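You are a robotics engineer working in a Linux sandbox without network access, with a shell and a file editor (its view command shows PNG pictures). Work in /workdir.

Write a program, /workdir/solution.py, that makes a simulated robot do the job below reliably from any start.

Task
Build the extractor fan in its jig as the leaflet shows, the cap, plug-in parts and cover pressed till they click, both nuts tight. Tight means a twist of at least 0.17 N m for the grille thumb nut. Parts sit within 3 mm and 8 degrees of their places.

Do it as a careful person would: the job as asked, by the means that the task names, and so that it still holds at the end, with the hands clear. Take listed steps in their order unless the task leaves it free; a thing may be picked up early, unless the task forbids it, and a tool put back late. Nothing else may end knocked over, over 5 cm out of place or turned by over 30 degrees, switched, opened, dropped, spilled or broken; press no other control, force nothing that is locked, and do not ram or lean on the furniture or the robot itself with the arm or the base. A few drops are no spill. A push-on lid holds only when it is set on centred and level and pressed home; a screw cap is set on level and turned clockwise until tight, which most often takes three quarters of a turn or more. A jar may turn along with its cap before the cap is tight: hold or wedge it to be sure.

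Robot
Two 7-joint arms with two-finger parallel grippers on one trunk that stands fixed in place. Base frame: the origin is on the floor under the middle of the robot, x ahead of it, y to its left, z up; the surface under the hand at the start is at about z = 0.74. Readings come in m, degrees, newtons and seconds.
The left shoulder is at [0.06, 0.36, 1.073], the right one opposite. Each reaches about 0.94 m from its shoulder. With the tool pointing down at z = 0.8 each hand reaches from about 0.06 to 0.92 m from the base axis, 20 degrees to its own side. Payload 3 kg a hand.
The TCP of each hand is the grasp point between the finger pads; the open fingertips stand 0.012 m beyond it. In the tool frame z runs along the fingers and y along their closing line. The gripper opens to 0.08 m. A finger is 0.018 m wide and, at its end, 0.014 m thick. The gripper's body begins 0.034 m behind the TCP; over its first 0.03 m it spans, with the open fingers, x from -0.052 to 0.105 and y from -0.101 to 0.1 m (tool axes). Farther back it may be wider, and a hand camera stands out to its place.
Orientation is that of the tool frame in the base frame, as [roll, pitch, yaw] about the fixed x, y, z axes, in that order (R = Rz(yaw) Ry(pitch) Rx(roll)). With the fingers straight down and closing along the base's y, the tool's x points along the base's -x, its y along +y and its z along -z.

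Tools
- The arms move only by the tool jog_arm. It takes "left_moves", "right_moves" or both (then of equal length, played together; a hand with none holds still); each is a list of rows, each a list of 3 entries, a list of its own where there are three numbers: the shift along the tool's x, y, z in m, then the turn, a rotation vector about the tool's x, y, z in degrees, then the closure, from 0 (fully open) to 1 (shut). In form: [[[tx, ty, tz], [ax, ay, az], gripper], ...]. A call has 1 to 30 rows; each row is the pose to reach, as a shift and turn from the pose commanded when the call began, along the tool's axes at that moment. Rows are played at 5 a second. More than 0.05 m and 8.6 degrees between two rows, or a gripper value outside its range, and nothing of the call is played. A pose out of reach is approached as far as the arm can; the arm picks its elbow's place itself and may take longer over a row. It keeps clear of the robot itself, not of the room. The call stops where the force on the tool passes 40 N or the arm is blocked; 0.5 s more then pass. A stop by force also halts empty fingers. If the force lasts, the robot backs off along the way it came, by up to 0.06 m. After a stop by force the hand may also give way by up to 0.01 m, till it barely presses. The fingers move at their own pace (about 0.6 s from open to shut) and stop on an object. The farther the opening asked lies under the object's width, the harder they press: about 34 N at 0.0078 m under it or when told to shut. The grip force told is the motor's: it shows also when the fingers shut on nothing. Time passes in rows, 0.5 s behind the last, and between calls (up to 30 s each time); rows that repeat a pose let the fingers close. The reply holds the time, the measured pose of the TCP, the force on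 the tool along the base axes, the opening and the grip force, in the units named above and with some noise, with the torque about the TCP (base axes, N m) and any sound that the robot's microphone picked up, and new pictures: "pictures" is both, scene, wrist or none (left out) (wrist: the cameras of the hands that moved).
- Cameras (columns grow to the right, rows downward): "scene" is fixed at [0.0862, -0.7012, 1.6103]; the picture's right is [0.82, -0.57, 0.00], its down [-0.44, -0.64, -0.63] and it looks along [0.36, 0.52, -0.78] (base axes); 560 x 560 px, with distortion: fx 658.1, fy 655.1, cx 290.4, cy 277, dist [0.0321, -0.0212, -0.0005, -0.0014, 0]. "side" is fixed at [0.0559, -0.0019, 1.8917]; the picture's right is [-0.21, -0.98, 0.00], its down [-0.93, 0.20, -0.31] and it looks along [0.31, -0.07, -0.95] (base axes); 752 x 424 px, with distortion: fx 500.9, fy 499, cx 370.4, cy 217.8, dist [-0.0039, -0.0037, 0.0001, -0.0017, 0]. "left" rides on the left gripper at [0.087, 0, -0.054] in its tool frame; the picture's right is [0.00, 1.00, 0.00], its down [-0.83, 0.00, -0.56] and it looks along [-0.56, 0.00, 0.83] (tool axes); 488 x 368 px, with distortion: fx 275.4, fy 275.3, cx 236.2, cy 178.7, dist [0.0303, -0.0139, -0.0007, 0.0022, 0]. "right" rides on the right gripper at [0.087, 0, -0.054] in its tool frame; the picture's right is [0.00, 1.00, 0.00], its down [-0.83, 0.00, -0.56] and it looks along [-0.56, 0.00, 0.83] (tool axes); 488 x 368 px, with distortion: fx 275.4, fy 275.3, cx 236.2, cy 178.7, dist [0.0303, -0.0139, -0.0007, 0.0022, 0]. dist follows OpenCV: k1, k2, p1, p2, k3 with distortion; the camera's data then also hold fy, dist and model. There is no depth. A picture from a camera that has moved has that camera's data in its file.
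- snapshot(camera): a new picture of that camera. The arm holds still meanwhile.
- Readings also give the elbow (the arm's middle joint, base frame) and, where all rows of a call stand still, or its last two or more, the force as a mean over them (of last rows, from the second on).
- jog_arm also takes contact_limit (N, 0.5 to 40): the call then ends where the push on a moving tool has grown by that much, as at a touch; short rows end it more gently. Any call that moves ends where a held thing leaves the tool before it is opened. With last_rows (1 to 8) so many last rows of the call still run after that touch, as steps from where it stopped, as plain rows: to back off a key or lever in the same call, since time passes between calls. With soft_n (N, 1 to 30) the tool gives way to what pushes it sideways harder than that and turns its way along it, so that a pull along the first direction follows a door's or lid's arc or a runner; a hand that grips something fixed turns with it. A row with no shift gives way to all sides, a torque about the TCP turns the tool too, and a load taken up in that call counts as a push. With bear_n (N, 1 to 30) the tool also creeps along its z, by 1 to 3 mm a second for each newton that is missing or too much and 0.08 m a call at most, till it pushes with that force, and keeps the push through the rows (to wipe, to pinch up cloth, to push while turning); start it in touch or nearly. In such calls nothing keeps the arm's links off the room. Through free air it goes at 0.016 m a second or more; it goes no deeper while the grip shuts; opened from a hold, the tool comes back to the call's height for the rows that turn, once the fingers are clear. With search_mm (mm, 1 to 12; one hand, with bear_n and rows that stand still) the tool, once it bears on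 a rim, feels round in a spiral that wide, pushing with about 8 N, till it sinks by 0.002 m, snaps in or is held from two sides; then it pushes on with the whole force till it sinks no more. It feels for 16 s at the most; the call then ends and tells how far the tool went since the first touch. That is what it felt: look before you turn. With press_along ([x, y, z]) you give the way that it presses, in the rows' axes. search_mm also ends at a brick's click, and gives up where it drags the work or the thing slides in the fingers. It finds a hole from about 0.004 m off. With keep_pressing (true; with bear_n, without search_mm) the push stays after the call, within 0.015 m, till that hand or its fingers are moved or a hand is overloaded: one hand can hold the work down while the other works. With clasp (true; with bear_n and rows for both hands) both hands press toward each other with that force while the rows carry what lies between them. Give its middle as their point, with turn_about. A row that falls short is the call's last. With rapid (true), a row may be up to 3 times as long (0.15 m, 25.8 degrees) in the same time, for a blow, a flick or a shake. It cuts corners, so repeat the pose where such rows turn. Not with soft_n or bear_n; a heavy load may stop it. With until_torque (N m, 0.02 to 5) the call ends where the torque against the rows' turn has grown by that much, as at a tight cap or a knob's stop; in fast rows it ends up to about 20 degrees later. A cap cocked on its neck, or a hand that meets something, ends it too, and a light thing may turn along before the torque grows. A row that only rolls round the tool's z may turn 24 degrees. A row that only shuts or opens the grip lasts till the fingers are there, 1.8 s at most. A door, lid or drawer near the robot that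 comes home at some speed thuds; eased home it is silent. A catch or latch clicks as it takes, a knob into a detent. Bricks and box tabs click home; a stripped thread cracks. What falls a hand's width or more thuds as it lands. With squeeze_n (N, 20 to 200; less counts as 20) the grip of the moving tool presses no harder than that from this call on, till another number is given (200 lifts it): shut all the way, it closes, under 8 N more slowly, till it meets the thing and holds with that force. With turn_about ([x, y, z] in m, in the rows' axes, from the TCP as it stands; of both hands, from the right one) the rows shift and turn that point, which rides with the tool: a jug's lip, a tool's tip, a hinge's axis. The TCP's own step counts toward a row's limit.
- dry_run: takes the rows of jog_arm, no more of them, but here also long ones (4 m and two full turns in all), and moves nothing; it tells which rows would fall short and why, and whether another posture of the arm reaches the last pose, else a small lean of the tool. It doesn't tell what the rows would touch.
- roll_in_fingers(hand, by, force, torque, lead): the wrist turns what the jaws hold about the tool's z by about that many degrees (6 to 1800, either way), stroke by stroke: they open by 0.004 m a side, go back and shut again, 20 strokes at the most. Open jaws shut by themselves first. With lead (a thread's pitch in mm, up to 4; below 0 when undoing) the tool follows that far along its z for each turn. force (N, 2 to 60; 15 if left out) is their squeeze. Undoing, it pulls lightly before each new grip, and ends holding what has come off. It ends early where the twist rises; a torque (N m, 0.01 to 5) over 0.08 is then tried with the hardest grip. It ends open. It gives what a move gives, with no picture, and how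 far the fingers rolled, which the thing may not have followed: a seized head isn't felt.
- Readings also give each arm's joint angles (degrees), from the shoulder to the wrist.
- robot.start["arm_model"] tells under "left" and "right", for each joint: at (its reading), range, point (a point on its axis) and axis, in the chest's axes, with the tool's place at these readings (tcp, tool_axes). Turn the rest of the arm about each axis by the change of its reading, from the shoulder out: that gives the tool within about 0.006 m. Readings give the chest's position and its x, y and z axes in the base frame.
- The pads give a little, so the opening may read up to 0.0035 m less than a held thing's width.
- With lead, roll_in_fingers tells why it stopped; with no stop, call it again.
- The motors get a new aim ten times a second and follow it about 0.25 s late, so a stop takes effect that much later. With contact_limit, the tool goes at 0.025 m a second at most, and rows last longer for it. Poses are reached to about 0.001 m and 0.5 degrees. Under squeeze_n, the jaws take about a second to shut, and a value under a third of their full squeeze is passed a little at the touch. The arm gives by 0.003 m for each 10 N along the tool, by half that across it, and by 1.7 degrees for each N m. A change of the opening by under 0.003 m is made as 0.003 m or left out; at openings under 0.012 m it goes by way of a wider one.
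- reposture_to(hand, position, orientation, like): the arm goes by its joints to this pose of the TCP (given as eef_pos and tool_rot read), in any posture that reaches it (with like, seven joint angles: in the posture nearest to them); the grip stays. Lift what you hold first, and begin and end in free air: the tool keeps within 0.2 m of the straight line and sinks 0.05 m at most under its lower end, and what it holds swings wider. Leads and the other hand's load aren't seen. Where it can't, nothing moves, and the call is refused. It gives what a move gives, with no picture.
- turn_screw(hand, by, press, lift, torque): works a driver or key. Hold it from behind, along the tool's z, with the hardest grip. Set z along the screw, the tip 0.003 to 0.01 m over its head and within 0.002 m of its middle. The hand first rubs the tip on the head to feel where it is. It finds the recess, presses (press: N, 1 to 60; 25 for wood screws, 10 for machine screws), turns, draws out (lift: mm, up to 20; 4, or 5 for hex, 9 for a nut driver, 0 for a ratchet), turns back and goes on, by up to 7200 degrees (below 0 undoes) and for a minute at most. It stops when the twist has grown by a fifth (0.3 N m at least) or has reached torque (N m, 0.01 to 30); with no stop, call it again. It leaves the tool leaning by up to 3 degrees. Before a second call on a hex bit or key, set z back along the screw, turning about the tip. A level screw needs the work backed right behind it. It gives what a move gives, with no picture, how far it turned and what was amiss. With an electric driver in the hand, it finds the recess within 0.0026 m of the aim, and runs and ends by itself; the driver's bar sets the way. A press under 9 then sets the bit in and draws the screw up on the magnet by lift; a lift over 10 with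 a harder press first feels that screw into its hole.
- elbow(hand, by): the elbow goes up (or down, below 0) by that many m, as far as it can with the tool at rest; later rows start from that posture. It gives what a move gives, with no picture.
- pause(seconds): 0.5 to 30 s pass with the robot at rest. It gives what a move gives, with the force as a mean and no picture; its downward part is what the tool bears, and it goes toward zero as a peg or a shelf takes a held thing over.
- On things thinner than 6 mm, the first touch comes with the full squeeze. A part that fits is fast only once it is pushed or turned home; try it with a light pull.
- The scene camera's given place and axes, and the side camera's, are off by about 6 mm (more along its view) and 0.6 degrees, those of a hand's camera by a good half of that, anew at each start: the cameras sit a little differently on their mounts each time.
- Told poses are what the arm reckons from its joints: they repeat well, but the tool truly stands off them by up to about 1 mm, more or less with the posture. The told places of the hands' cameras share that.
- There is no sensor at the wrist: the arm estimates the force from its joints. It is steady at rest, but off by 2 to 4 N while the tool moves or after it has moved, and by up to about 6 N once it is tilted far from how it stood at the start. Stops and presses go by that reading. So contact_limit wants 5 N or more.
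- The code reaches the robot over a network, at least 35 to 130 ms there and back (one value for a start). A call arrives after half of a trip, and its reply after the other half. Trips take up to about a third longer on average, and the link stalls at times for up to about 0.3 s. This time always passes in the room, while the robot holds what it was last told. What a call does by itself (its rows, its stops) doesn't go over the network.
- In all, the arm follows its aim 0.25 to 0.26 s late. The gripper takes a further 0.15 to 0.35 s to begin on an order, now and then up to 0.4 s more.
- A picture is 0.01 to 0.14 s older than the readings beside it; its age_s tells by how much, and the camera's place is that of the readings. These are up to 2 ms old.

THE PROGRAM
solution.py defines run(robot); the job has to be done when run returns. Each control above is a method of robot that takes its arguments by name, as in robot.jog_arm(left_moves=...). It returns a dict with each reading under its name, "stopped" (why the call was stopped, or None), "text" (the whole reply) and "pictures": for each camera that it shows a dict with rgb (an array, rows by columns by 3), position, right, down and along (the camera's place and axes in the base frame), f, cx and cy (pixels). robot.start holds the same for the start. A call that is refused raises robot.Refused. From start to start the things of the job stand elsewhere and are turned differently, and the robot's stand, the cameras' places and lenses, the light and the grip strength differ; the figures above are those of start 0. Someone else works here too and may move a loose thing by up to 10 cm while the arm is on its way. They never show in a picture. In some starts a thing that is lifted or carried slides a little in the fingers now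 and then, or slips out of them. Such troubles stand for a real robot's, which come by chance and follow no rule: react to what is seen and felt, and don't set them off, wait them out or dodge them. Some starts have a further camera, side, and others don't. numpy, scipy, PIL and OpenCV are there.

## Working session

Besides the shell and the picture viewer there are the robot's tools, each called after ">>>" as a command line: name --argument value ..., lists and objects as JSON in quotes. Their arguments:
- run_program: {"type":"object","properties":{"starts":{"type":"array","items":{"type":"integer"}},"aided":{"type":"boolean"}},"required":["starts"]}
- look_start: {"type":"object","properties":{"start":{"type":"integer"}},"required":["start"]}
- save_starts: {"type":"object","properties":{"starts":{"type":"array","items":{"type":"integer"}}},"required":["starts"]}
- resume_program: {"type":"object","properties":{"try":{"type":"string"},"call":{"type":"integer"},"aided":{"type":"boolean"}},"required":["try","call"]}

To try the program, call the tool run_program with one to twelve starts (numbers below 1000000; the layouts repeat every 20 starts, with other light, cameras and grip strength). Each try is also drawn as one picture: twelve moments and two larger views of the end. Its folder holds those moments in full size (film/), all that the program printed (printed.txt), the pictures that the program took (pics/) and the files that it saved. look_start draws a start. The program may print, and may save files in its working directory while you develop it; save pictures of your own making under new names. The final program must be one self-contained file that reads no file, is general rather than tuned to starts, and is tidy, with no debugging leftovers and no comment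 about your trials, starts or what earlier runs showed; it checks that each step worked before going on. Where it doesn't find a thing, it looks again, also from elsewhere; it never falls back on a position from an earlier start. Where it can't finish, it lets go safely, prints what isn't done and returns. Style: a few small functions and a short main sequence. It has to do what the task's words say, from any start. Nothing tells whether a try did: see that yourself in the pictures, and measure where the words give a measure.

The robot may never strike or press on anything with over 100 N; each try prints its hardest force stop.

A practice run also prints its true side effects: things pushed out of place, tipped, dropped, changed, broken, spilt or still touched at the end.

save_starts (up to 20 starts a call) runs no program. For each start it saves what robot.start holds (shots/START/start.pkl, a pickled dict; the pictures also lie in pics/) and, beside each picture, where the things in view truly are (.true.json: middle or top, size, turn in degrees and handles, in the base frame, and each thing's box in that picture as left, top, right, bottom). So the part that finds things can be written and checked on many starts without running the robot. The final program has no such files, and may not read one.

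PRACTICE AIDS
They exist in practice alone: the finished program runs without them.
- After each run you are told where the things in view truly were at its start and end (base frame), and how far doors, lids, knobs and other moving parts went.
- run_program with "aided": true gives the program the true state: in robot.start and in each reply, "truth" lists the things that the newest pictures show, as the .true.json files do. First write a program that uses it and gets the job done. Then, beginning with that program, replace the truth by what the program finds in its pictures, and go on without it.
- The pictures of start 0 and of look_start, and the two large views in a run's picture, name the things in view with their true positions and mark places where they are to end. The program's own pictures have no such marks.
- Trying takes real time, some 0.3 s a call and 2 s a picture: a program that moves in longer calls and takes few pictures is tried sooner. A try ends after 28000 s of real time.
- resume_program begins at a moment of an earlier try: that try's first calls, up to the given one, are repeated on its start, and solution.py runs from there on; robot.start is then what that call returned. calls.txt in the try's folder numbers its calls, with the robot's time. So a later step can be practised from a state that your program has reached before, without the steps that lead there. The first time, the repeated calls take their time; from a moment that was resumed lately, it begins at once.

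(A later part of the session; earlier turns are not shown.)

>>> run_program --starts '[239,240,241,242,243,244,245,246,247,248,249,250]' --aided false

```text
start 239: the program ran to its end; ended at 1312 s after 563 calls; force stops 0; side effects: none; picture: runs/047_start239/film.png
truly, at the start (base frame, m): fan motor middle [0.685, 0.222, 0.775], turned 50.0 degrees; fan impeller middle [0.598, 0.356, 0.753], turned -128.0 degrees; capacitor middle [0.527, -0.193, 0.753], turned 174.0 degrees; grille spacer middle [0.808, -0.079, 0.755], turned -149.0 degrees; grille spacer middle [0.511, -0.12, 0.755], turned 142.0 degrees; fan grille middle [0.808, 0.381, 0.749], turned -9.0 degrees; shaft cap middle [0.458, 0.0, 0.747], turned -55.0 degrees; timer module middle [0.577, -0.33, 0.748], turned -140.0 degrees; damp sensor middle [0.468, -0.363, 0.748], turned -103.0 degrees; terminal block middle [0.582, -0.136, 0.747], turned -166.0 degrees; wiring cover middle [0.707, -0.174, 0.756], turned 27.0 degrees; grille thumb nut middle [0.504, -0.284, 0.747], turned 80.0 degrees; grille thumb nut middle [0.596, -0.391, 0.747], turned -63.0 degrees; fan housing middle [0.645, 0.05, 0.807], turned -90.0 degrees; extractor fan leaflet middle [0.983, 0.059, 0.873], turned -94.0 degrees
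truly, at the end (base frame, m): fan motor middle [0.645, 0.075, 0.797], turned -12.0 degrees; fan impeller middle [0.645, 0.075, 0.81], turned -165.0 degrees; capacitor middle [0.66, -0.019, 0.826], turned -171.0 degrees; grille spacer middle [0.694, 0.026, 0.828], turned -90.0 degrees; grille spacer middle [0.596, 0.124, 0.828], turned 158.0 degrees; fan grille middle [0.646, 0.075, 0.852], turned -90.0 degrees; shaft cap middle [0.645, 0.075, 0.83], turned -41.0 degrees; timer module middle [0.601, -0.019, 0.825], turned -90.0 degrees; damp sensor middle [0.63, -0.019, 0.825], turned -1.0 degrees; terminal block middle [0.691, -0.019, 0.825], turned -90.0 degrees; wiring cover middle [0.646, -0.019, 0.829], turned 90.0 degrees; grille thumb nut middle [0.695, 0.026, 0.855], turned 81.0 degrees; grille thumb nut middle [0.597, 0.124, 0.855], turned -34.0 degrees
Trying again: the terminal block slipped out of the fingers.

start 240: the program ran to its end; ended at 1221 s after 525 calls; force stops 0; side effects: none; picture: runs/047_start240/film.png
truly, at the start (base frame, m): fan motor middle [0.355, 0.134, 0.775], turned 116.0 degrees; fan impeller middle [0.375, 0.336, 0.753], turned -141.0 degrees; capacitor middle [0.632, -0.143, 0.753], turned -119.0 degrees; grille spacer middle [0.303, -0.117, 0.755], turned -3.0 degrees; grille spacer middle [0.57, -0.196, 0.755], turned 55.0 degrees; fan grille middle [0.556, 0.337, 0.749], turned -54.0 degrees; shaft cap middle [0.341, 0.199, 0.747], turned 57.0 degrees; timer module middle [0.652, -0.037, 0.748], turned 90.0 degrees; damp sensor middle [0.37, -0.089, 0.748], turned -136.0 degrees; terminal block middle [0.437, -0.427, 0.747], turned 168.0 degrees; wiring cover middle [0.609, -0.407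, 0.756], turned 69.0 degrees; grille thumb nut middle [0.482, -0.241, 0.747], turned -77.0 degrees; grille thumb nut middle [0.339, -0.185, 0.747], turned 18.0 degrees; fan housing middle [0.495, -0.05, 0.807], turned -90.0 degrees; extractor fan leaflet middle [0.799, -0.172, 0.873], turned -90.0 degrees
truly, at the end (base frame, m): fan motor middle [0.494, -0.025, 0.797], turned 100.0 degrees; fan impeller middle [0.494, -0.025, 0.81], turned -180.0 degrees; capacitor middle [0.508, -0.119, 0.826], turned -75.0 degrees; grille spacer middle [0.447, 0.024, 0.828], turned 27.0 degrees; grille spacer middle [0.544, -0.075, 0.828], turned 87.0 degrees; fan grille middle [0.495, -0.025, 0.852], turned -91.0 degrees; shaft cap middle [0.494, -0.025, 0.83], turned 27.0 degrees; timer module middle [0.449, -0.119, 0.825], turned 90.0 degrees; damp sensor middle [0.478, -0.119, 0.825], turned -180.0 degrees; terminal block middle [0.539, -0.119, 0.825], turned -90.0 degrees; wiring cover middle [0.494, -0.119, 0.829], turned 89.0 degrees; grille thumb nut middle [0.544, -0.075, 0.855], turned -94.0 degrees; grille thumb nut middle [0.447, 0.024, 0.855], turned -85.0 degrees

start 241: the program ran to its end; ended at 1180 s after 505 calls; force stops 0; side effects: none; picture: runs/047_start241/film.png
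truly, at the start (base frame, m): fan motor middle [0.448, 0.178, 0.775], turned 66.0 degrees; fan impeller middle [0.514, 0.332, 0.753], turned -25.0 degrees; capacitor middle [0.52, -0.308, 0.753], turned 145.0 degrees; grille spacer middle [0.399, -0.235, 0.755], turned -48.0 degrees; grille spacer middle [0.551, -0.237, 0.755], turned -151.0 degrees; fan grille middle [0.772, 0.249, 0.749], turned 28.0 degrees; shaft cap middle [0.581, 0.216, 0.747], turned -22.0 degrees; timer module middle [0.403, 0.055, 0.748], turned -4.0 degrees; damp sensor middle [0.723, -0.296, 0.748], turned 66.0 degrees; terminal block middle [0.595, -0.257, 0.747], turned 62.0 degrees; wiring cover middle [0.739, -0.013, 0.756], turned -160.0 degrees; grille thumb nut middle [0.433, -0.096, 0.747], turned -106.0 degrees; grille thumb nut middle [0.611, -0.203, 0.747], turned -39.0 degrees; fan housing middle [0.595, -0.05, 0.807], turned -90.0 degrees
truly, at the end (base frame, m): fan motor middle [0.595, -0.025, 0.797], turned 57.0 degrees; fan impeller middle [0.596, -0.025, 0.81], turned -45.0 degrees; capacitor middle [0.608, -0.119, 0.826], turned 159.0 degrees; grille spacer middle [0.547, 0.025, 0.828], turned -17.0 degrees; grille spacer middle [0.643, -0.075, 0.828], turned -151.0 degrees; fan grille middle [0.595, -0.025, 0.852], turned 89.0 degrees; shaft cap middle [0.595, -0.025, 0.83], turned -40.0 degrees; timer module middle [0.549, -0.118, 0.825], turned -91.0 degrees; damp sensor middle [0.578, -0.119, 0.825], turned 90.0 degrees; terminal block middle [0.639, -0.12, 0.825], turned 89.0 degrees; wiring cover middle [0.594, -0.119, 0.829], turned -91.0 degrees; grille thumb nut middle [0.547, 0.025, 0.855], turned -44.0 degrees; grille thumb nut middle [0.644, -0.075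, 0.855], turned -37.0 degrees

start 242: the program ran to its end; ended at 1247 s after 533 calls; force stops 0; side effects: none; picture: runs/047_start242/film.png
truly, at the start (base frame, m): fan motor middle [0.339, 0.156, 0.775], turned -42.0 degrees; fan impeller middle [0.355, 0.336, 0.753], turned -21.0 degrees; capacitor middle [0.452, -0.122, 0.753], turned 130.0 degrees; grille spacer middle [0.378, -0.091, 0.755], turned -44.0 degrees; grille spacer middle [0.447, -0.33, 0.755], turned -22.0 degrees; fan grille middle [0.501, 0.283, 0.749], turned -175.0 degrees; shaft cap middle [0.682, -0.057, 0.747], turned -164.0 degrees; timer module middle [0.299, -0.262, 0.748], turned 79.0 degrees; damp sensor middle [0.409, -0.166, 0.748], turned 107.0 degrees; terminal block middle [0.353, 0.056, 0.747], turned -30.0 degrees; wiring cover middle [0.615, -0.158, 0.756], turned -10.0 degrees; grille thumb nut middle [0.527, -0.113, 0.747], turned -5.0 degrees; grille thumb nut middle [0.327, -0.176, 0.747], turned 168.0 degrees; fan housing middle [0.495, 0.05, 0.807], turned -90.0 degrees; extractor fan leaflet middle [0.829, 0.083, 0.873], turned -90.0 degrees
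truly, at the end (base frame, m): fan motor middle [0.495, 0.075, 0.797], turned -57.0 degrees; fan impeller middle [0.495, 0.075, 0.81], turned -45.0 degrees; capacitor middle [0.508, -0.02, 0.826], turned 83.0 degrees; grille spacer middle [0.544, 0.025, 0.828], turned -30.0 degrees; grille spacer middle [0.447, 0.124, 0.828], turned 23.0 degrees; fan grille middle [0.496, 0.075, 0.852], turned 89.0 degrees; shaft cap middle [0.495, 0.075, 0.83], turned -179.0 degrees; timer module middle [0.449, -0.019, 0.825], turned 88.0 degrees; damp sensor middle [0.478, -0.019, 0.825], turned 90.0 degrees; terminal block middle [0.539, -0.02, 0.825], turned -90.0 degrees; wiring cover middle [0.494, -0.019, 0.829], turned -91.0 degrees; grille thumb nut middle [0.544, 0.025, 0.855], turned -1.0 degrees; grille thumb nut middle [0.447, 0.124, 0.855], turned 59.0 degrees

start 243: the program ran to its end; ended at 1399 s after 603 calls; force stops 0; side effects: none; picture: runs/047_start243/film.png
truly, at the start (base frame, m): fan motor middle [0.321, -0.015, 0.775], turned 95.0 degrees; fan impeller middle [0.294, 0.433, 0.753], turned 19.0 degrees; capacitor middle [0.557, -0.041, 0.753], turned 53.0 degrees; grille spacer middle [0.302, 0.088, 0.755], turned 26.0 degrees; grille spacer middle [0.274, 0.041, 0.755], turned 104.0 degrees; fan grille middle [0.53, 0.386, 0.749], turned -99.0 degrees; shaft cap middle [0.586, 0.188, 0.747], turned 42.0 degrees; timer module middle [0.374, -0.177, 0.748], turned 136.0 degrees; damp sensor middle [0.431, -0.243, 0.748], turned 73.0 degrees; terminal block middle [0.512, -0.056, 0.747], turned 61.0 degrees; wiring cover middle [0.483, -0.152, 0.756], turned -98.0 degrees; grille thumb nut middle [0.394, -0.084, 0.747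], turned 98.0 degrees; grille thumb nut middle [0.62, 0.019, 0.747], turned 100.0 degrees; extractor fan leaflet middle [0.757, -0.003, 0.873], turned -88.0 degrees; fan housing middle [0.445, 0.1, 0.807], turned -90.0 degrees
truly, at the end (base frame, m): fan motor middle [0.445, 0.125, 0.797], turned 78.0 degrees; fan impeller middle [0.446, 0.125, 0.81], turned -45.0 degrees; capacitor middle [0.459, 0.03, 0.826], turned 68.0 degrees; grille spacer middle [0.493, 0.076, 0.828], turned -65.0 degrees; grille spacer middle [0.396, 0.174, 0.828], turned 165.0 degrees; fan grille middle [0.445, 0.124, 0.852], turned -90.0 degrees; shaft cap middle [0.445, 0.125, 0.83], turned 5.0 degrees; timer module middle [0.4, 0.031, 0.825], turned 90.0 degrees; damp sensor middle [0.429, 0.031, 0.825], turned 91.0 degrees; terminal block middle [0.49, 0.03, 0.825], turned 89.0 degrees; wiring cover middle [0.445, 0.031, 0.829], turned -90.0 degrees; grille thumb nut middle [0.396, 0.174, 0.855], turned 107.0 degrees; grille thumb nut middle [0.494, 0.075, 0.855], turned 16.0 degrees
Trying again: the thumb nut slipped out of the fingers.
Trying again: the thumb nut is not where it was.

start 244: the program ran to its end; ended at 1243 s after 497 calls; force stops 0; side effects: none; picture: runs/047_start244/film.png
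truly, at the start (base frame, m): fan motor middle [0.48, 0.142, 0.775], turned 40.0 degrees; fan impeller middle [0.472, 0.285, 0.753], turned 157.0 degrees; capacitor middle [0.778, -0.139, 0.753], turned 149.0 degrees; grille spacer middle [0.62, -0.18, 0.755], turned -180.0 degrees; grille spacer middle [0.522, -0.053, 0.755], turned -108.0 degrees; fan grille middle [0.548, 0.494, 0.749], turned -114.0 degrees; shaft cap middle [0.623, 0.288, 0.747], turned -159.0 degrees; timer module middle [0.46, -0.107, 0.748], turned 26.0 degrees; damp sensor middle [0.722, -0.172, 0.748], turned -60.0 degrees; terminal block middle [0.653, -0.218, 0.747], turned -10.0 degrees; wiring cover middle [0.64, -0.095, 0.756], turned -40.0 degrees; grille thumb nut middle [0.739, -0.077, 0.747], turned -10.0 degrees; grille thumb nut middle [0.459, -0.044, 0.747], turned 29.0 degrees; fan housing middle [0.645, 0.1, 0.807], turned -90.0 degrees
truly, at the end (base frame, m): fan motor middle [0.646, 0.125, 0.797], turned 41.0 degrees; fan impeller middle [0.646, 0.125, 0.81], turned 135.0 degrees; grille spacer middle [0.597, 0.174, 0.828], turned -150.0 degrees; grille spacer middle [0.694, 0.075, 0.828], turned 145.0 degrees; fan grille middle [0.645, 0.125, 0.852], turned -91.0 degrees; shaft cap middle [0.646, 0.125, 0.83], turned -94.0 degrees; timer module middle [0.599, 0.031, 0.825], turned 89.0 degrees; terminal block middle [0.689, 0.03, 0.825], turned 89.0 degrees; wiring cover middle [0.644, 0.031, 0.829], turned -91.0 degrees; grille thumb nut middle [0.694, 0.075, 0.855], turned -21.0 degrees; grille thumb nut middle [0.597, 0.174, 0.855], turned 50.0 degrees

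start 245: the program ran to its end; ended at 1342 s after 568 calls; force stops 0; side effects: none; picture: runs/047_start245/film.png
truly, at the start (base frame, m): fan motor middle [0.347, 0.196, 0.775], turned 166.0 degrees; fan impeller middle [0.543, 0.338, 0.753], turned -30.0 degrees; capacitor middle [0.335, -0.047, 0.753], turned -106.0 degrees; grille spacer middle [0.513, -0.201, 0.755], turned -70.0 degrees; grille spacer middle [0.662, -0.031, 0.755], turned 10.0 degrees; fan grille middle [0.715, 0.358, 0.749], turned 10.0 degrees; shaft cap middle [0.484, 0.244, 0.747], turned 167.0 degrees; timer module middle [0.363, 0.025, 0.748], turned 13.0 degrees; damp sensor middle [0.404, -0.364, 0.748], turned 58.0 degrees; terminal block middle [0.56, -0.258, 0.747], turned 83.0 degrees; wiring cover middle [0.513, -0.379, 0.756], turned 168.0 degrees; grille thumb nut middle [0.367, -0.096, 0.747], turned -145.0 degrees; grille thumb nut middle [0.44, -0.14, 0.747], turned 137.0 degrees; fan housing middle [0.495, 0.05, 0.807], turned -90.0 degrees; extractor fan leaflet middle [0.802, -0.023, 0.873], turned -91.0 degrees
truly, at the end (base frame, m): fan motor middle [0.495, 0.075, 0.797], turned 154.0 degrees; fan impeller middle [0.496, 0.074, 0.81], turned -47.0 degrees; capacitor middle [0.509, -0.019, 0.826], turned -90.0 degrees; grille spacer middle [0.446, 0.124, 0.828], turned -42.0 degrees; grille spacer middle [0.544, 0.026, 0.828], turned 70.0 degrees; fan grille middle [0.495, 0.075, 0.852], turned -90.0 degrees; shaft cap middle [0.495, 0.075, 0.83], turned 90.0 degrees; timer module middle [0.45, -0.019, 0.825], turned -91.0 degrees; damp sensor middle [0.479, -0.019, 0.825], turned 89.0 degrees; terminal block middle [0.54, -0.019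, 0.825], turned 90.0 degrees; wiring cover middle [0.495, -0.019, 0.829], turned -90.0 degrees; grille thumb nut middle [0.446, 0.124, 0.855], turned -145.0 degrees; grille thumb nut middle [0.544, 0.026, 0.855], turned 145.0 degrees
Trying again: the motor is not where it was.

start 246: the program ran to its end; ended at 1620 s after 683 calls; force stops 1, the hardest at 40 N; side effects: none; picture: runs/047_start246/film.png
truly, at the start (base frame, m): fan motor middle [0.493, 0.297, 0.775], turned -128.0 degrees; fan impeller middle [0.653, 0.394, 0.753], turned -7.0 degrees; capacitor middle [0.743, 0.029, 0.753], turned 154.0 degrees; grille spacer middle [0.467, 0.101, 0.755], turned 128.0 degrees; grille spacer middle [0.381, -0.234, 0.755], turned -85.0 degrees; fan grille middle [0.711, 0.191, 0.749], turned 97.0 degrees; shaft cap middle [0.416, 0.097, 0.747], turned -91.0 degrees; timer module middle [0.572, -0.356, 0.748], turned 3.0 degrees; damp sensor middle [0.524, 0.192, 0.748], turned 89.0 degrees; terminal block middle [0.447, -0.075, 0.747], turned 61.0 degrees; wiring cover middle [0.787, -0.307, 0.756], turned 8.0 degrees; grille thumb nut middle [0.725, -0.157, 0.747], turned 144.0 degrees; grille thumb nut middle [0.44, -0.415, 0.747], turned -140.0 degrees; fan housing middle [0.595, 0.0, 0.807], turned -90.0 degrees; extractor fan leaflet middle [0.922, 0.099, 0.873], turned -84.0 degrees
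truly, at the end (base frame, m): fan motor middle [0.596, 0.025, 0.797], turned -157.0 degrees; fan impeller middle [0.596, 0.024, 0.81], turned -44.0 degrees; capacitor middle [0.608, -0.069, 0.826], turned 153.0 degrees; grille spacer middle [0.644, -0.024, 0.828], turned 90.0 degrees; grille spacer middle [0.547, 0.075, 0.828], turned -33.0 degrees; fan grille middle [0.596, 0.025, 0.852], turned 89.0 degrees; shaft cap middle [0.596, 0.025, 0.83], turned -98.0 degrees; timer module middle [0.549, -0.069, 0.825], turned 90.0 degrees; damp sensor middle [0.578, -0.069, 0.825], turned 0.0 degrees; terminal block middle [0.639, -0.069, 0.825], turned 90.0 degrees; wiring cover middle [0.594, -0.069, 0.829], turned 89.0 degrees; grille thumb nut middle [0.644, -0.025, 0.855], turned 117.0 degrees; grille thumb nut middle [0.547, 0.074, 0.855], turned -78.0 degrees
Trying again: the timer module slipped out of the fingers.
Trying again: the terminal block slipped out of the fingers.
Trying again: the thumb nut slipped out of the fingers.

start 247: the program ran to its end; ended at 1143 s after 484 calls; force stops 1, the hardest at 40 N; side effects: none; picture: runs/047_start247/film.png
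truly, at the start (base frame, m): fan motor middle [0.277, -0.027, 0.775], turned -48.0 degrees; fan impeller middle [0.344, 0.371, 0.753], turned -151.0 degrees; capacitor middle [0.302, -0.339, 0.753], turned -113.0 degrees; grille spacer middle [0.351, -0.059, 0.755], turned -90.0 degrees; grille spacer middle [0.347, -0.165, 0.755], turned 38.0 degrees; fan grille middle [0.509, 0.313, 0.749], turned -88.0 degrees; shaft cap middle [0.289, 0.203, 0.747], turned -171.0 degrees; timer module middle [0.315, 0.053, 0.748], turned -45.0 degrees; damp sensor middle [0.584, -0.392, 0.748], turned -20.0 degrees; terminal block middle [0.393, -0.155, 0.747], turned 10.0 degrees; wiring cover middle [0.588, -0.152, 0.756], turned 64.0 degrees; grille thumb nut middle [0.314, -0.234, 0.747], turned 48.0 degrees; grille thumb nut middle [0.516, -0.281, 0.747], turned -37.0 degrees; fan housing middle [0.495, 0.05, 0.807], turned -90.0 degrees; extractor fan leaflet middle [0.762, 0.132, 0.873], turned -95.0 degrees
truly, at the end (base frame, m): fan motor middle [0.495, 0.075, 0.797], turned -14.0 degrees; fan impeller middle [0.495, 0.075, 0.81], turned -177.0 degrees; capacitor middle [0.51, -0.019, 0.826], turned -83.0 degrees; grille spacer middle [0.545, 0.027, 0.828], turned -45.0 degrees; grille spacer middle [0.446, 0.124, 0.828], turned 68.0 degrees; fan grille middle [0.496, 0.075, 0.852], turned -90.0 degrees; shaft cap middle [0.495, 0.075, 0.83], turned 163.0 degrees; timer module middle [0.451, -0.019, 0.825], turned -89.0 degrees; damp sensor middle [0.48, -0.019, 0.825], turned 0.0 degrees; terminal block middle [0.541, -0.019, 0.825], turned -91.0 degrees; wiring cover middle [0.496, -0.019, 0.829], turned 90.0 degrees; grille thumb nut middle [0.446, 0.124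, 0.855], turned 71.0 degrees; grille thumb nut middle [0.544, 0.026, 0.855], turned -18.0 degrees

start 248: the program ran to its end; ended at 1424 s after 601 calls; force stops 0; side effects: none; picture: runs/047_start248/film.png
truly, at the start (base frame, m): fan motor middle [0.545, 0.227, 0.775], turned 18.0 degrees; fan impeller middle [0.325, 0.222, 0.753], turned 45.0 degrees; capacitor middle [0.511, -0.156, 0.753], turned -58.0 degrees; grille spacer middle [0.36, -0.332, 0.755], turned 58.0 degrees; grille spacer middle [0.329, 0.015, 0.755], turned 17.0 degrees; fan grille middle [0.412, 0.409, 0.749], turned -2.0 degrees; shaft cap middle [0.456, 0.22, 0.747], turned -117.0 degrees; timer module middle [0.509, -0.344, 0.748], turned -157.0 degrees; damp sensor middle [0.304, -0.261, 0.748], turned -169.0 degrees; terminal block middle [0.339, 0.104, 0.747], turned 137.0 degrees; wiring cover middle [0.63, -0.031, 0.756], turned 11.0 degrees; grille thumb nut middle [0.299, -0.023, 0.747], turned 173.0 degrees; grille thumb nut middle [0.326, -0.082, 0.747], turned 164.0 degrees; fan housing middle [0.495, 0.05, 0.807], turned -90.0 degrees
truly, at the end (base frame, m): fan motor middle [0.495, 0.075, 0.797], turned -39.0 degrees; fan impeller middle [0.496, 0.076, 0.81], turned 33.0 degrees; capacitor middle [0.51, -0.019, 0.826], turned -119.0 degrees; grille spacer middle [0.447, 0.124, 0.828], turned 90.0 degrees; grille spacer middle [0.544, 0.026, 0.828], turned 78.0 degrees; fan grille middle [0.495, 0.075, 0.852], turned -90.0 degrees; shaft cap middle [0.495, 0.075, 0.83], turned -155.0 degrees; timer module middle [0.451, -0.019, 0.825], turned -88.0 degrees; damp sensor middle [0.48, -0.019, 0.825], turned -90.0 degrees; terminal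 block middle [0.541, -0.019, 0.825], turned -90.0 degrees; wiring cover middle [0.496, -0.019, 0.829], turned 90.0 degrees; grille thumb nut middle [0.446, 0.124, 0.855], turned 178.0 degrees; grille thumb nut middle [0.545, 0.026, 0.855], turned 169.0 degrees
Trying again: the shaft cap is not where it was.
Trying again: no hand gets at the wiring cover.

start 249: the program ran to its end; ended at 1648 s after 754 calls; force stops 0; side effects: none; picture: runs/047_start249/film.png
truly, at the start (base frame, m): fan motor middle [0.397, 0.22, 0.775], turned 67.0 degrees; fan impeller middle [0.452, 0.118, 0.753], turned 171.0 degrees; capacitor middle [0.569, -0.192, 0.753], turned 17.0 degrees; grille spacer middle [0.569, -0.283, 0.755], turned 48.0 degrees; grille spacer middle [0.507, -0.382, 0.755], turned -70.0 degrees; fan grille middle [0.524, 0.314, 0.749], turned -48.0 degrees; shaft cap middle [0.726, -0.096, 0.747], turned 61.0 degrees; timer module middle [0.786, -0.413, 0.748], turned -169.0 degrees; damp sensor middle [0.711, -0.317, 0.748], turned -140.0 degrees; terminal block middle [0.42, 0.004, 0.747], turned -25.0 degrees; wiring cover middle [0.517, -0.267, 0.756], turned -4.0 degrees; grille thumb nut middle [0.463, -0.166, 0.747], turned 121.0 degrees; grille thumb nut middle [0.429, -0.351, 0.747], turned -158.0 degrees; fan housing middle [0.595, -0.05, 0.807], turned -90.0 degrees; extractor fan leaflet middle [0.883, -0.145, 0.873], turned -94.0 degrees
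truly, at the end (base frame, m): fan motor middle [0.595, -0.025, 0.797], turned 33.0 degrees; fan impeller middle [0.594, -0.025, 0.81], turned 155.0 degrees; grille spacer middle [0.645, -0.074, 0.828], turned 149.0 degrees; grille spacer middle [0.547, 0.024, 0.828], turned -42.0 degrees; fan grille middle [0.596, -0.025, 0.852], turned -90.0 degrees; shaft cap middle [0.595, -0.025, 0.83], turned 62.0 degrees; timer module middle [0.55, -0.119, 0.825], turned 89.0 degrees; damp sensor middle [0.579, -0.119, 0.825], turned 89.0 degrees; terminal block middle [0.64, -0.119, 0.825], turned -90.0 degrees; wiring cover middle [0.595, -0.119, 0.829], turned -90.0 degrees; grille thumb nut middle [0.644, -0.074, 0.855], turned 139.0 degrees; grille thumb nut middle [0.546, 0.024, 0.855], turned -137.0 degrees
Trying again: the motor slipped out of the fingers.
Trying again: the timer module slipped out of the fingers.
Trying again: the spacer slipped out of the fingers.

start 250: the program ran to its end; ended at 1297 s after 553 calls; force stops 0; side effects: none; picture: runs/047_start250/film.png
truly, at the start (base frame, m): fan motor middle [0.519, 0.265, 0.775], turned -55.0 degrees; fan impeller middle [0.408, 0.189, 0.753], turned 135.0 degrees; capacitor middle [0.392, 0.048, 0.753], turned -86.0 degrees; grille spacer middle [0.726, -0.358, 0.755], turned 109.0 degrees; grille spacer middle [0.419, -0.346, 0.755], turned 43.0 degrees; fan grille middle [0.703, 0.303, 0.749], turned 46.0 degrees; shaft cap middle [0.354, 0.069, 0.747], turned 73.0 degrees; timer module middle [0.48, -0.182, 0.748], turned 38.0 degrees; damp sensor middle [0.355, -0.231, 0.748], turned 26.0 degrees; terminal block middle [0.482, -0.374, 0.747], turned 9.0 degrees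; wiring cover middle [0.564, -0.239, 0.756], turned 176.0 degrees; grille thumb nut middle [0.396, -0.275, 0.747], turned 30.0 degrees; grille thumb nut middle [0.665, -0.096, 0.747], turned 10.0 degrees; fan housing middle [0.545, 0.0, 0.807], turned -90.0 degrees; extractor fan leaflet middle [0.84, -0.054, 0.873], turned -81.0 degrees
truly, at the end (base frame, m): fan motor middle [0.545, 0.025, 0.797], turned -81.0 degrees; fan impeller middle [0.544, 0.026, 0.81], turned 137.0 degrees; capacitor middle [0.56, -0.069, 0.826], turned -87.0 degrees; grille spacer middle [0.594, -0.024, 0.828], turned 139.0 degrees; grille spacer middle [0.496, 0.074, 0.828], turned 90.0 degrees; fan grille middle [0.545, 0.025, 0.852], turned 90.0 degrees; shaft cap middle [0.545, 0.025, 0.83], turned 90.0 degrees; timer module middle [0.501, -0.069, 0.825], turned 89.0 degrees; damp sensor middle [0.53, -0.069, 0.825], turned 0.0 degrees; terminal block middle [0.591, -0.069, 0.825], turned 91.0 degrees; wiring cover middle [0.546, -0.069, 0.829], turned 91.0 degrees; grille thumb nut middle [0.496, 0.074, 0.855], turned 31.0 degrees; grille thumb nut middle [0.594, -0.024, 0.855], turned -4.0 degrees
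Trying again: the damp sensor is not where it was.
```

View /workdir/runs/047_start244/film.png

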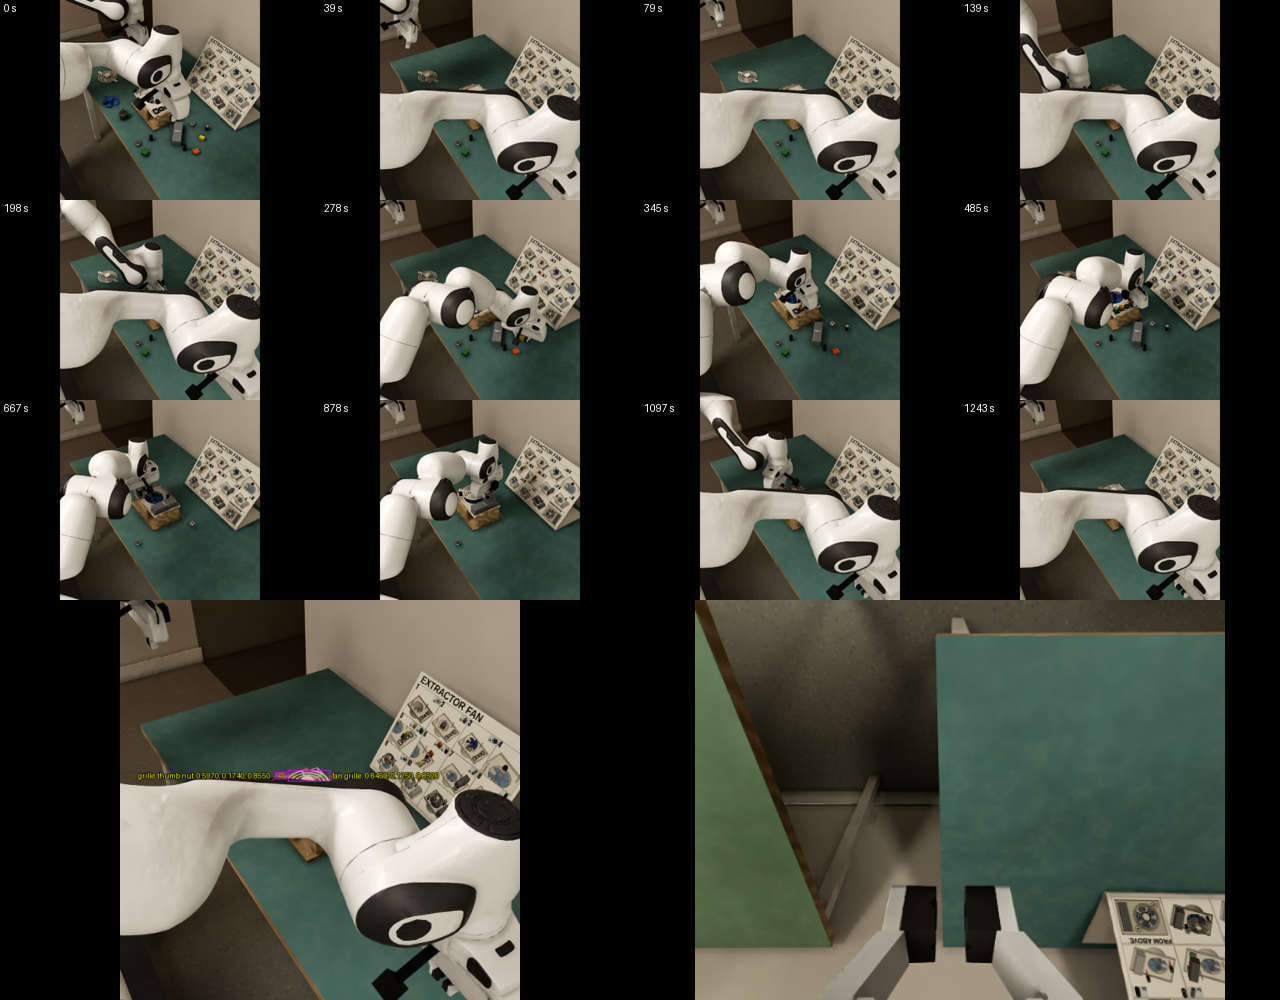

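View /workdir/runs/047_start249/film.png

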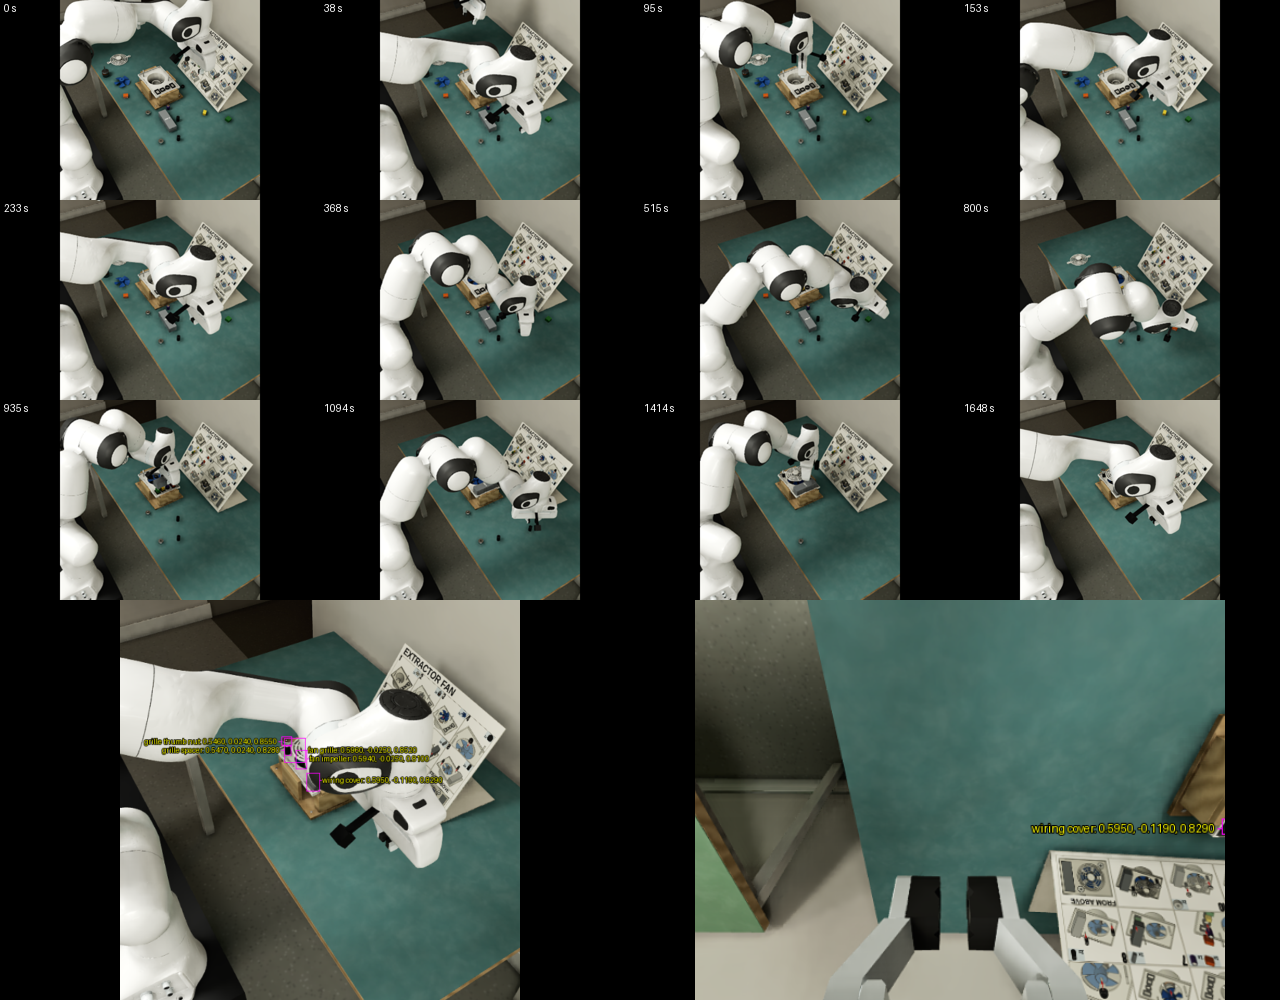

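```bash
cd /workdir; ls runs/047_start244/film | tr '\n' ' '; echo; ls runs/047_start244/pics | grep png | tr '\n' ' '; echo; ls runs/047_start249/pics | grep png | tr '\n' ' '
```

```text
00_0s.png 01_39s.png 02_79s.png 03_139s.png 04_198s.png 05_278s.png 06_345s.png 07_485s.png 08_667s.png 09_878s.png 10_1097s.png 11_1243s.png 
000_left.png 000_right.png 000_scene.png 000_side.png 003_right.png 006_right.png 008_right.png 011_right.png 013_right.png 016_right.png 024_left.png 026_left.png 029_left.png 031_left.png 034_left.png 037_left.png 040_left.png 044_left.png 048_left.png 051_left.png 055_left.png 058_left.png 067_right.png 071_right.png 074_right.png 078_right.png 081_right.png 085_right.png 093_left.png 098_left.png 103_left.png 123_left.png 127_left.png 132_left.png 155_left.png 159_left.png 164_left.png 186_right.png 190_right.png 195_right.png 207_right.png 211_right.png 222_right.png 226_right.png 230_right.png 254_right.png 259_right.png 263_right.png 274_right.png 278_right.png 282_right.png 303_right.png 306_right.png 310_right.png 321_right.png 325_right.png 329_right.png 351_right.png 355_right.png 359_right.png 378_right.png 382_right.png 386_right.png 407_left.png 412_left.png 416_left.png 434_right.png 438_right.png 442_right.png 461_left.png 465_left.png 469_left.png 475_left.png 488_right.png 493_right.png 497_right.png 521_left.png 525_left.png 529_left.png 
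000_left.png 000_right.png 000_scene.png 000_side.png 003_right.png 006_right.png 009_right.png 012_right.png 014_right.png 017_right.png 025_left.png 027_left.png 030_left.png 032_left.png 035_left.png 038_left.png 042_left.png 045_left.png 049_left.png 052_left.png 056_left.png 059_left.png 069_right.png 073_right.png 076_right.png 080_right.png 083_right.png 087_right.png 092_right.png 097_right.png 106_right.png 109_right.png 111_right.png 113_right.png 116_right.png 118_right.png 125_left.png 128_left.png 130_left.png 132_left.png 135_left.png 137_left.png 147_right.png 152_right.png 156_right.png 175_right.png 179_right.png 184_right.png 209_right.png 214_right.png 224_right.png 229_right.png 233_right.png 252_right.png 257_right.png 261_right.png 274_right.png 278_right.png 290_right.png 294_right.png 298_right.png 318_right.png 324_right.png 327_right.png 331_right.png 342_right.png 346_right.png 352_right.png 354_right.png 356_right.png 358_right.png 361_right.png 363_right.png 369_left.png 371_left.png 373_left.png 375_left.png 378_left.png 380_left.png 387_right.png 392_right.png 395_right.png 399_right.png 403_right.png 415_right.png 419_right.png 429_right.png 433_right.png 437_right.png 457_right.png 461_right.png 470_left.png 474_left.png 479_right.png 483_right.png 493_right.png 498_right.png 508_right.png 512_right.png 516_right.png 537_right.png 541_right.png 552_right.png 556_right.png 560_right.png 577_right.png 581_right.png 586_right.png 603_right.png 607_right.png 612_right.png 614_right.png 617_right.png 619_right.png 621_right.png 623_right.png 627_left.png 629_left.png 631_left.png 633_left.png 635_left.png 637_left.png 646_right.png 650_right.png 660_right.png 664_right.png 675_right.png 680_right.png 684_right.png 701_right.png 705_right.png 709_right.png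 727_left.png 731_left.png 735_left.png 740_left.png 755_right.png 759_right.png 763_right.png 786_right.png 790_right.png 794_right.png 
```

```bash
cd /workdir; python - <<'E'
from PIL import Image, ImageDraw
rows=[("047_start244",["310_right","325_right","329_right"]),("047_start249",["560_right","581_right","586_right"])]
W,H=488,368
sheet=Image.new("RGB",(3*W,2*H))
for j,(d,ns) in enumerate(rows):
    for i,n in enumerate(ns):
        im=Image.open(f"runs/{d}/pics/{n}.png").convert("RGB").resize((W,H))
        ImageDraw.Draw(im).text((4,4),f"{d} {n}",fill=(255,255,0))
        sheet.paste(im,(i*W,j*H))
sheet.save("dev/sockets_047.png")
E
```

```text
(no output)
```

View /workdir/dev/sockets_047.png

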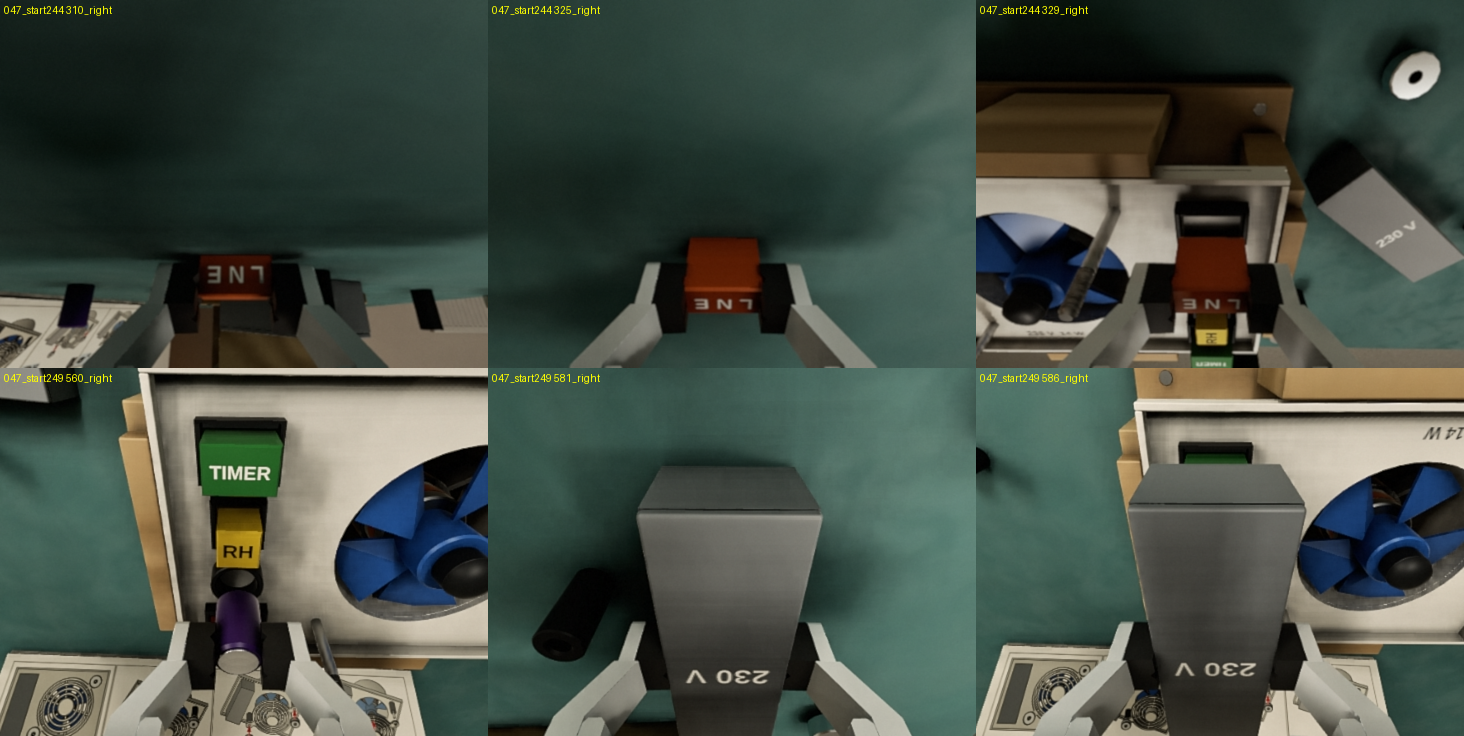

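```bash
cd /workdir; tail -1 runs/047_start244/calls.txt; tail -1 runs/047_start249/calls.txt; sed -n '372,380p' runs/047_start244/calls.txt | tr '\n' '|'; echo; sed -n '570,579p' runs/047_start249/calls.txt | tr '\n' '|'; echo; head -c 600 runs/047_start244/pics/378_right.json; cat > solution.py <<'E'
def run(robot):
    for camera in ("scene", "right", "left"):
        robot.snapshot(camera=camera)
E
```

```text
497 1243.3 s jog_arm
754 1648.3 s jog_arm
372 611.1 s jog_arm|373 612.1 s jog_arm|374 616.9 s jog_arm|375 619.0 s jog_arm|376 621.2 s jog_arm|377 622.5 s jog_arm|378 623.5 s jog_arm|379 625.0 s jog_arm|380 625.7 s jog_arm|
570 1000.6 s jog_arm|571 1001.4 s jog_arm|572 1006.0 s jog_arm|573 1007.9 s jog_arm|574 1010.5 s jog_arm|575 1011.3 s jog_arm|576 1013.1 s jog_arm|577 1013.9 s jog_arm|578 1016.6 s jog_arm|579 1018.1 s jog_arm|
{"position": [0.5844, -0.1598, 0.8662], "right": [-0.7668, 0.6419, -0.0034], "down": [0.5291, 0.635, 0.5629], "along": [0.3634, 0.4297, -0.8265], "f": 275.4, "cx": 236.2, "cy": 178.7, "fy": 275.3, "dist": [0.0303, -0.0139, -0.0007, 0.0022, 0], "model": "radial", "age_s": 0.028}
```

>>> resume_program --try "047_start244" --call 345 --aided false

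```text
start 244: the program ran to its end; ended at 564 s after 3 calls; force stops 0; side effects: fn cover is still touched; picture: runs/048_start244/film.png
truly, at the start (base frame, m): fan motor middle [0.48, 0.142, 0.775], turned 40.0 degrees; fan impeller middle [0.472, 0.285, 0.753], turned 157.0 degrees; capacitor middle [0.778, -0.139, 0.753], turned 149.0 degrees; grille spacer middle [0.62, -0.18, 0.755], turned -180.0 degrees; grille spacer middle [0.522, -0.053, 0.755], turned -108.0 degrees; fan grille middle [0.548, 0.494, 0.749], turned -114.0 degrees; shaft cap middle [0.623, 0.288, 0.747], turned -159.0 degrees; timer module middle [0.46, -0.107, 0.748], turned 26.0 degrees; damp sensor middle [0.722, -0.172, 0.748], turned -60.0 degrees; terminal block middle [0.653, -0.218, 0.747], turned -10.0 degrees; wiring cover middle [0.64, -0.095, 0.756], turned -40.0 degrees; grille thumb nut middle [0.739, -0.077, 0.747], turned -10.0 degrees; grille thumb nut middle [0.459, -0.044, 0.747], turned 29.0 degrees; fan housing middle [0.645, 0.1, 0.807], turned -90.0 degrees
truly, at the end (base frame, m): fan motor middle [0.645, 0.125, 0.797], turned 42.0 degrees; fan impeller middle [0.645, 0.126, 0.81], turned 136.0 degrees; capacitor middle [0.659, 0.031, 0.826], turned 165.0 degrees; grille spacer middle [0.62, -0.18, 0.755], turned -180.0 degrees; grille spacer middle [0.522, -0.053, 0.755], turned -108.0 degrees; fan grille middle [0.548, 0.494, 0.749], turned -114.0 degrees; shaft cap middle [0.645, 0.125, 0.83], turned -93.0 degrees; timer module middle [0.601, 0.031, 0.825], turned 90.0 degrees; damp sensor middle [0.63, 0.031, 0.825], turned 1.0 degrees; terminal block middle [0.691, 0.031, 0.825], turned 90.0 degrees; wiring cover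 middle [0.645, 0.031, 0.861], turned -90.0 degrees; grille thumb nut middle [0.739, -0.077, 0.747], turned -10.0 degrees; grille thumb nut middle [0.459, -0.044, 0.747], turned 29.0 degrees; fan housing middle [0.646, 0.1, 0.807], turned -90.0 degrees; extractor fan leaflet middle [0.988, -0.008, 0.873], turned -91.0 degrees
```

>>> resume_program --try "047_start249" --call 545 --aided false

```text
start 249: the program ran to its end; ended at 954 s after 3 calls; force stops 0; side effects: fn cover is still touched; picture: runs/049_start249/film.png
truly, at the start (base frame, m): fan motor middle [0.397, 0.22, 0.775], turned 67.0 degrees; fan impeller middle [0.452, 0.118, 0.753], turned 171.0 degrees; capacitor middle [0.569, -0.192, 0.753], turned 17.0 degrees; grille spacer middle [0.569, -0.283, 0.755], turned 48.0 degrees; grille spacer middle [0.507, -0.382, 0.755], turned -70.0 degrees; fan grille middle [0.524, 0.314, 0.749], turned -48.0 degrees; shaft cap middle [0.726, -0.096, 0.747], turned 61.0 degrees; timer module middle [0.786, -0.413, 0.748], turned -169.0 degrees; damp sensor middle [0.711, -0.317, 0.748], turned -140.0 degrees; terminal block middle [0.42, 0.004, 0.747], turned -25.0 degrees; wiring cover middle [0.517, -0.267, 0.756], turned -4.0 degrees; grille thumb nut middle [0.463, -0.166, 0.747], turned 121.0 degrees; grille thumb nut middle [0.429, -0.351, 0.747], turned -158.0 degrees; fan housing middle [0.595, -0.05, 0.807], turned -90.0 degrees; extractor fan leaflet middle [0.883, -0.145, 0.873], turned -94.0 degrees
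truly, at the end (base frame, m): fan motor middle [0.595, -0.025, 0.797], turned 33.0 degrees; fan impeller middle [0.595, -0.025, 0.81], turned 155.0 degrees; grille spacer middle [0.569, -0.283, 0.755], turned 48.0 degrees; grille spacer middle [0.507, -0.382, 0.755], turned -70.0 degrees; fan grille middle [0.524, 0.314, 0.749], turned -48.0 degrees; shaft cap middle [0.595, -0.025, 0.83], turned 61.0 degrees; timer module middle [0.551, -0.119, 0.825], turned 89.0 degrees; damp sensor middle [0.58, -0.119, 0.825], turned 89.0 degrees; terminal block middle [0.641, -0.119, 0.825], turned -90.0 degrees; wiring cover middle [0.596, -0.119, 0.829], turned -90.0 degrees; grille thumb nut middle [0.463, -0.166, 0.747], turned 121.0 degrees; grille thumb nut middle [0.429, -0.351, 0.747], turned -158.0 degrees; fan housing middle [0.596, -0.05, 0.807], turned -90.0 degrees; extractor fan leaflet middle [0.883, -0.145, 0.873], turned -94.0 degrees
```

```bash
cd /workdir; cp clean_046.py solution.py; cmp solution.py runs/047_start250/solution.py && echo "restored: same as the file tried"
```

```text
restored: same as the file tried
```

```bash
cd /workdir; cat > solution.py <<'E'
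def run(robot):
    for camera in ("scene", "right", "left"):
        robot.snapshot(camera=camera)
E
```

```text
(no output)
```

>>> resume_program --try "047_start249" --call 538 --aided false

```text
start 249: the program ran to its end; ended at 943 s after 3 calls; force stops 0; side effects: fn cover is still touched; picture: runs/050_start249/film.png
truly, at the start (base frame, m): fan motor middle [0.397, 0.22, 0.775], turned 67.0 degrees; fan impeller middle [0.452, 0.118, 0.753], turned 171.0 degrees; capacitor middle [0.569, -0.192, 0.753], turned 17.0 degrees; grille spacer middle [0.569, -0.283, 0.755], turned 48.0 degrees; grille spacer middle [0.507, -0.382, 0.755], turned -70.0 degrees; fan grille middle [0.524, 0.314, 0.749], turned -48.0 degrees; shaft cap middle [0.726, -0.096, 0.747], turned 61.0 degrees; timer module middle [0.786, -0.413, 0.748], turned -169.0 degrees; damp sensor middle [0.711, -0.317, 0.748], turned -140.0 degrees; terminal block middle [0.42, 0.004, 0.747], turned -25.0 degrees; wiring cover middle [0.517, -0.267, 0.756], turned -4.0 degrees; grille thumb nut middle [0.463, -0.166, 0.747], turned 121.0 degrees; grille thumb nut middle [0.429, -0.351, 0.747], turned -158.0 degrees; fan housing middle [0.595, -0.05, 0.807], turned -90.0 degrees; extractor fan leaflet middle [0.883, -0.145, 0.873], turned -94.0 degrees
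truly, at the end (base frame, m): fan motor middle [0.595, -0.025, 0.797], turned 33.0 degrees; fan impeller middle [0.595, -0.025, 0.81], turned 155.0 degrees; grille spacer middle [0.569, -0.283, 0.755], turned 48.0 degrees; grille spacer middle [0.507, -0.382, 0.755], turned -70.0 degrees; fan grille middle [0.524, 0.314, 0.749], turned -48.0 degrees; shaft cap middle [0.595, -0.025, 0.83], turned 62.0 degrees; timer module middle [0.551, -0.119, 0.825], turned 89.0 degrees; damp sensor middle [0.58, -0.119, 0.825], turned 89.0 degrees; terminal block middle [0.641, -0.119, 0.825], turned -90.0 degrees; wiring cover middle [0.596, -0.119, 0.829], turned -90.0 degrees; grille thumb nut middle [0.463, -0.166, 0.747], turned 121.0 degrees; grille thumb nut middle [0.429, -0.351, 0.747], turned -158.0 degrees; fan housing middle [0.596, -0.05, 0.807], turned -90.0 degrees; extractor fan leaflet middle [0.883, -0.145, 0.873], turned -94.0 degrees
```

```bash
cd /workdir; cp clean_046.py solution.py; cmp solution.py runs/047_start250/solution.py && echo "restored: same as the file tried"; wc -l solution.py; cat runs/046_start2*/printed.txt runs/047_start2*/printed.txt | grep -c "slipped out"; grep -l "slipped out" runs/046_start2*/printed.txt runs/047_start2*/printed.txt | wc -l; grep -h "^Stopped" runs/046_start2*/printed.txt runs/047_start2*/printed.txt
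```

```text
restored: same as the file tried
1409 solution.py
14
9
Stopped: the grille was not found. Not fitted: grille, thumb nut, thumb nut.
```

```bash
cd /workdir; cat > solution.py <<'E'
def run(robot):
    for camera in ("scene", "right", "left"):
        robot.snapshot(camera=camera)
E
```

```text
(no output)
```

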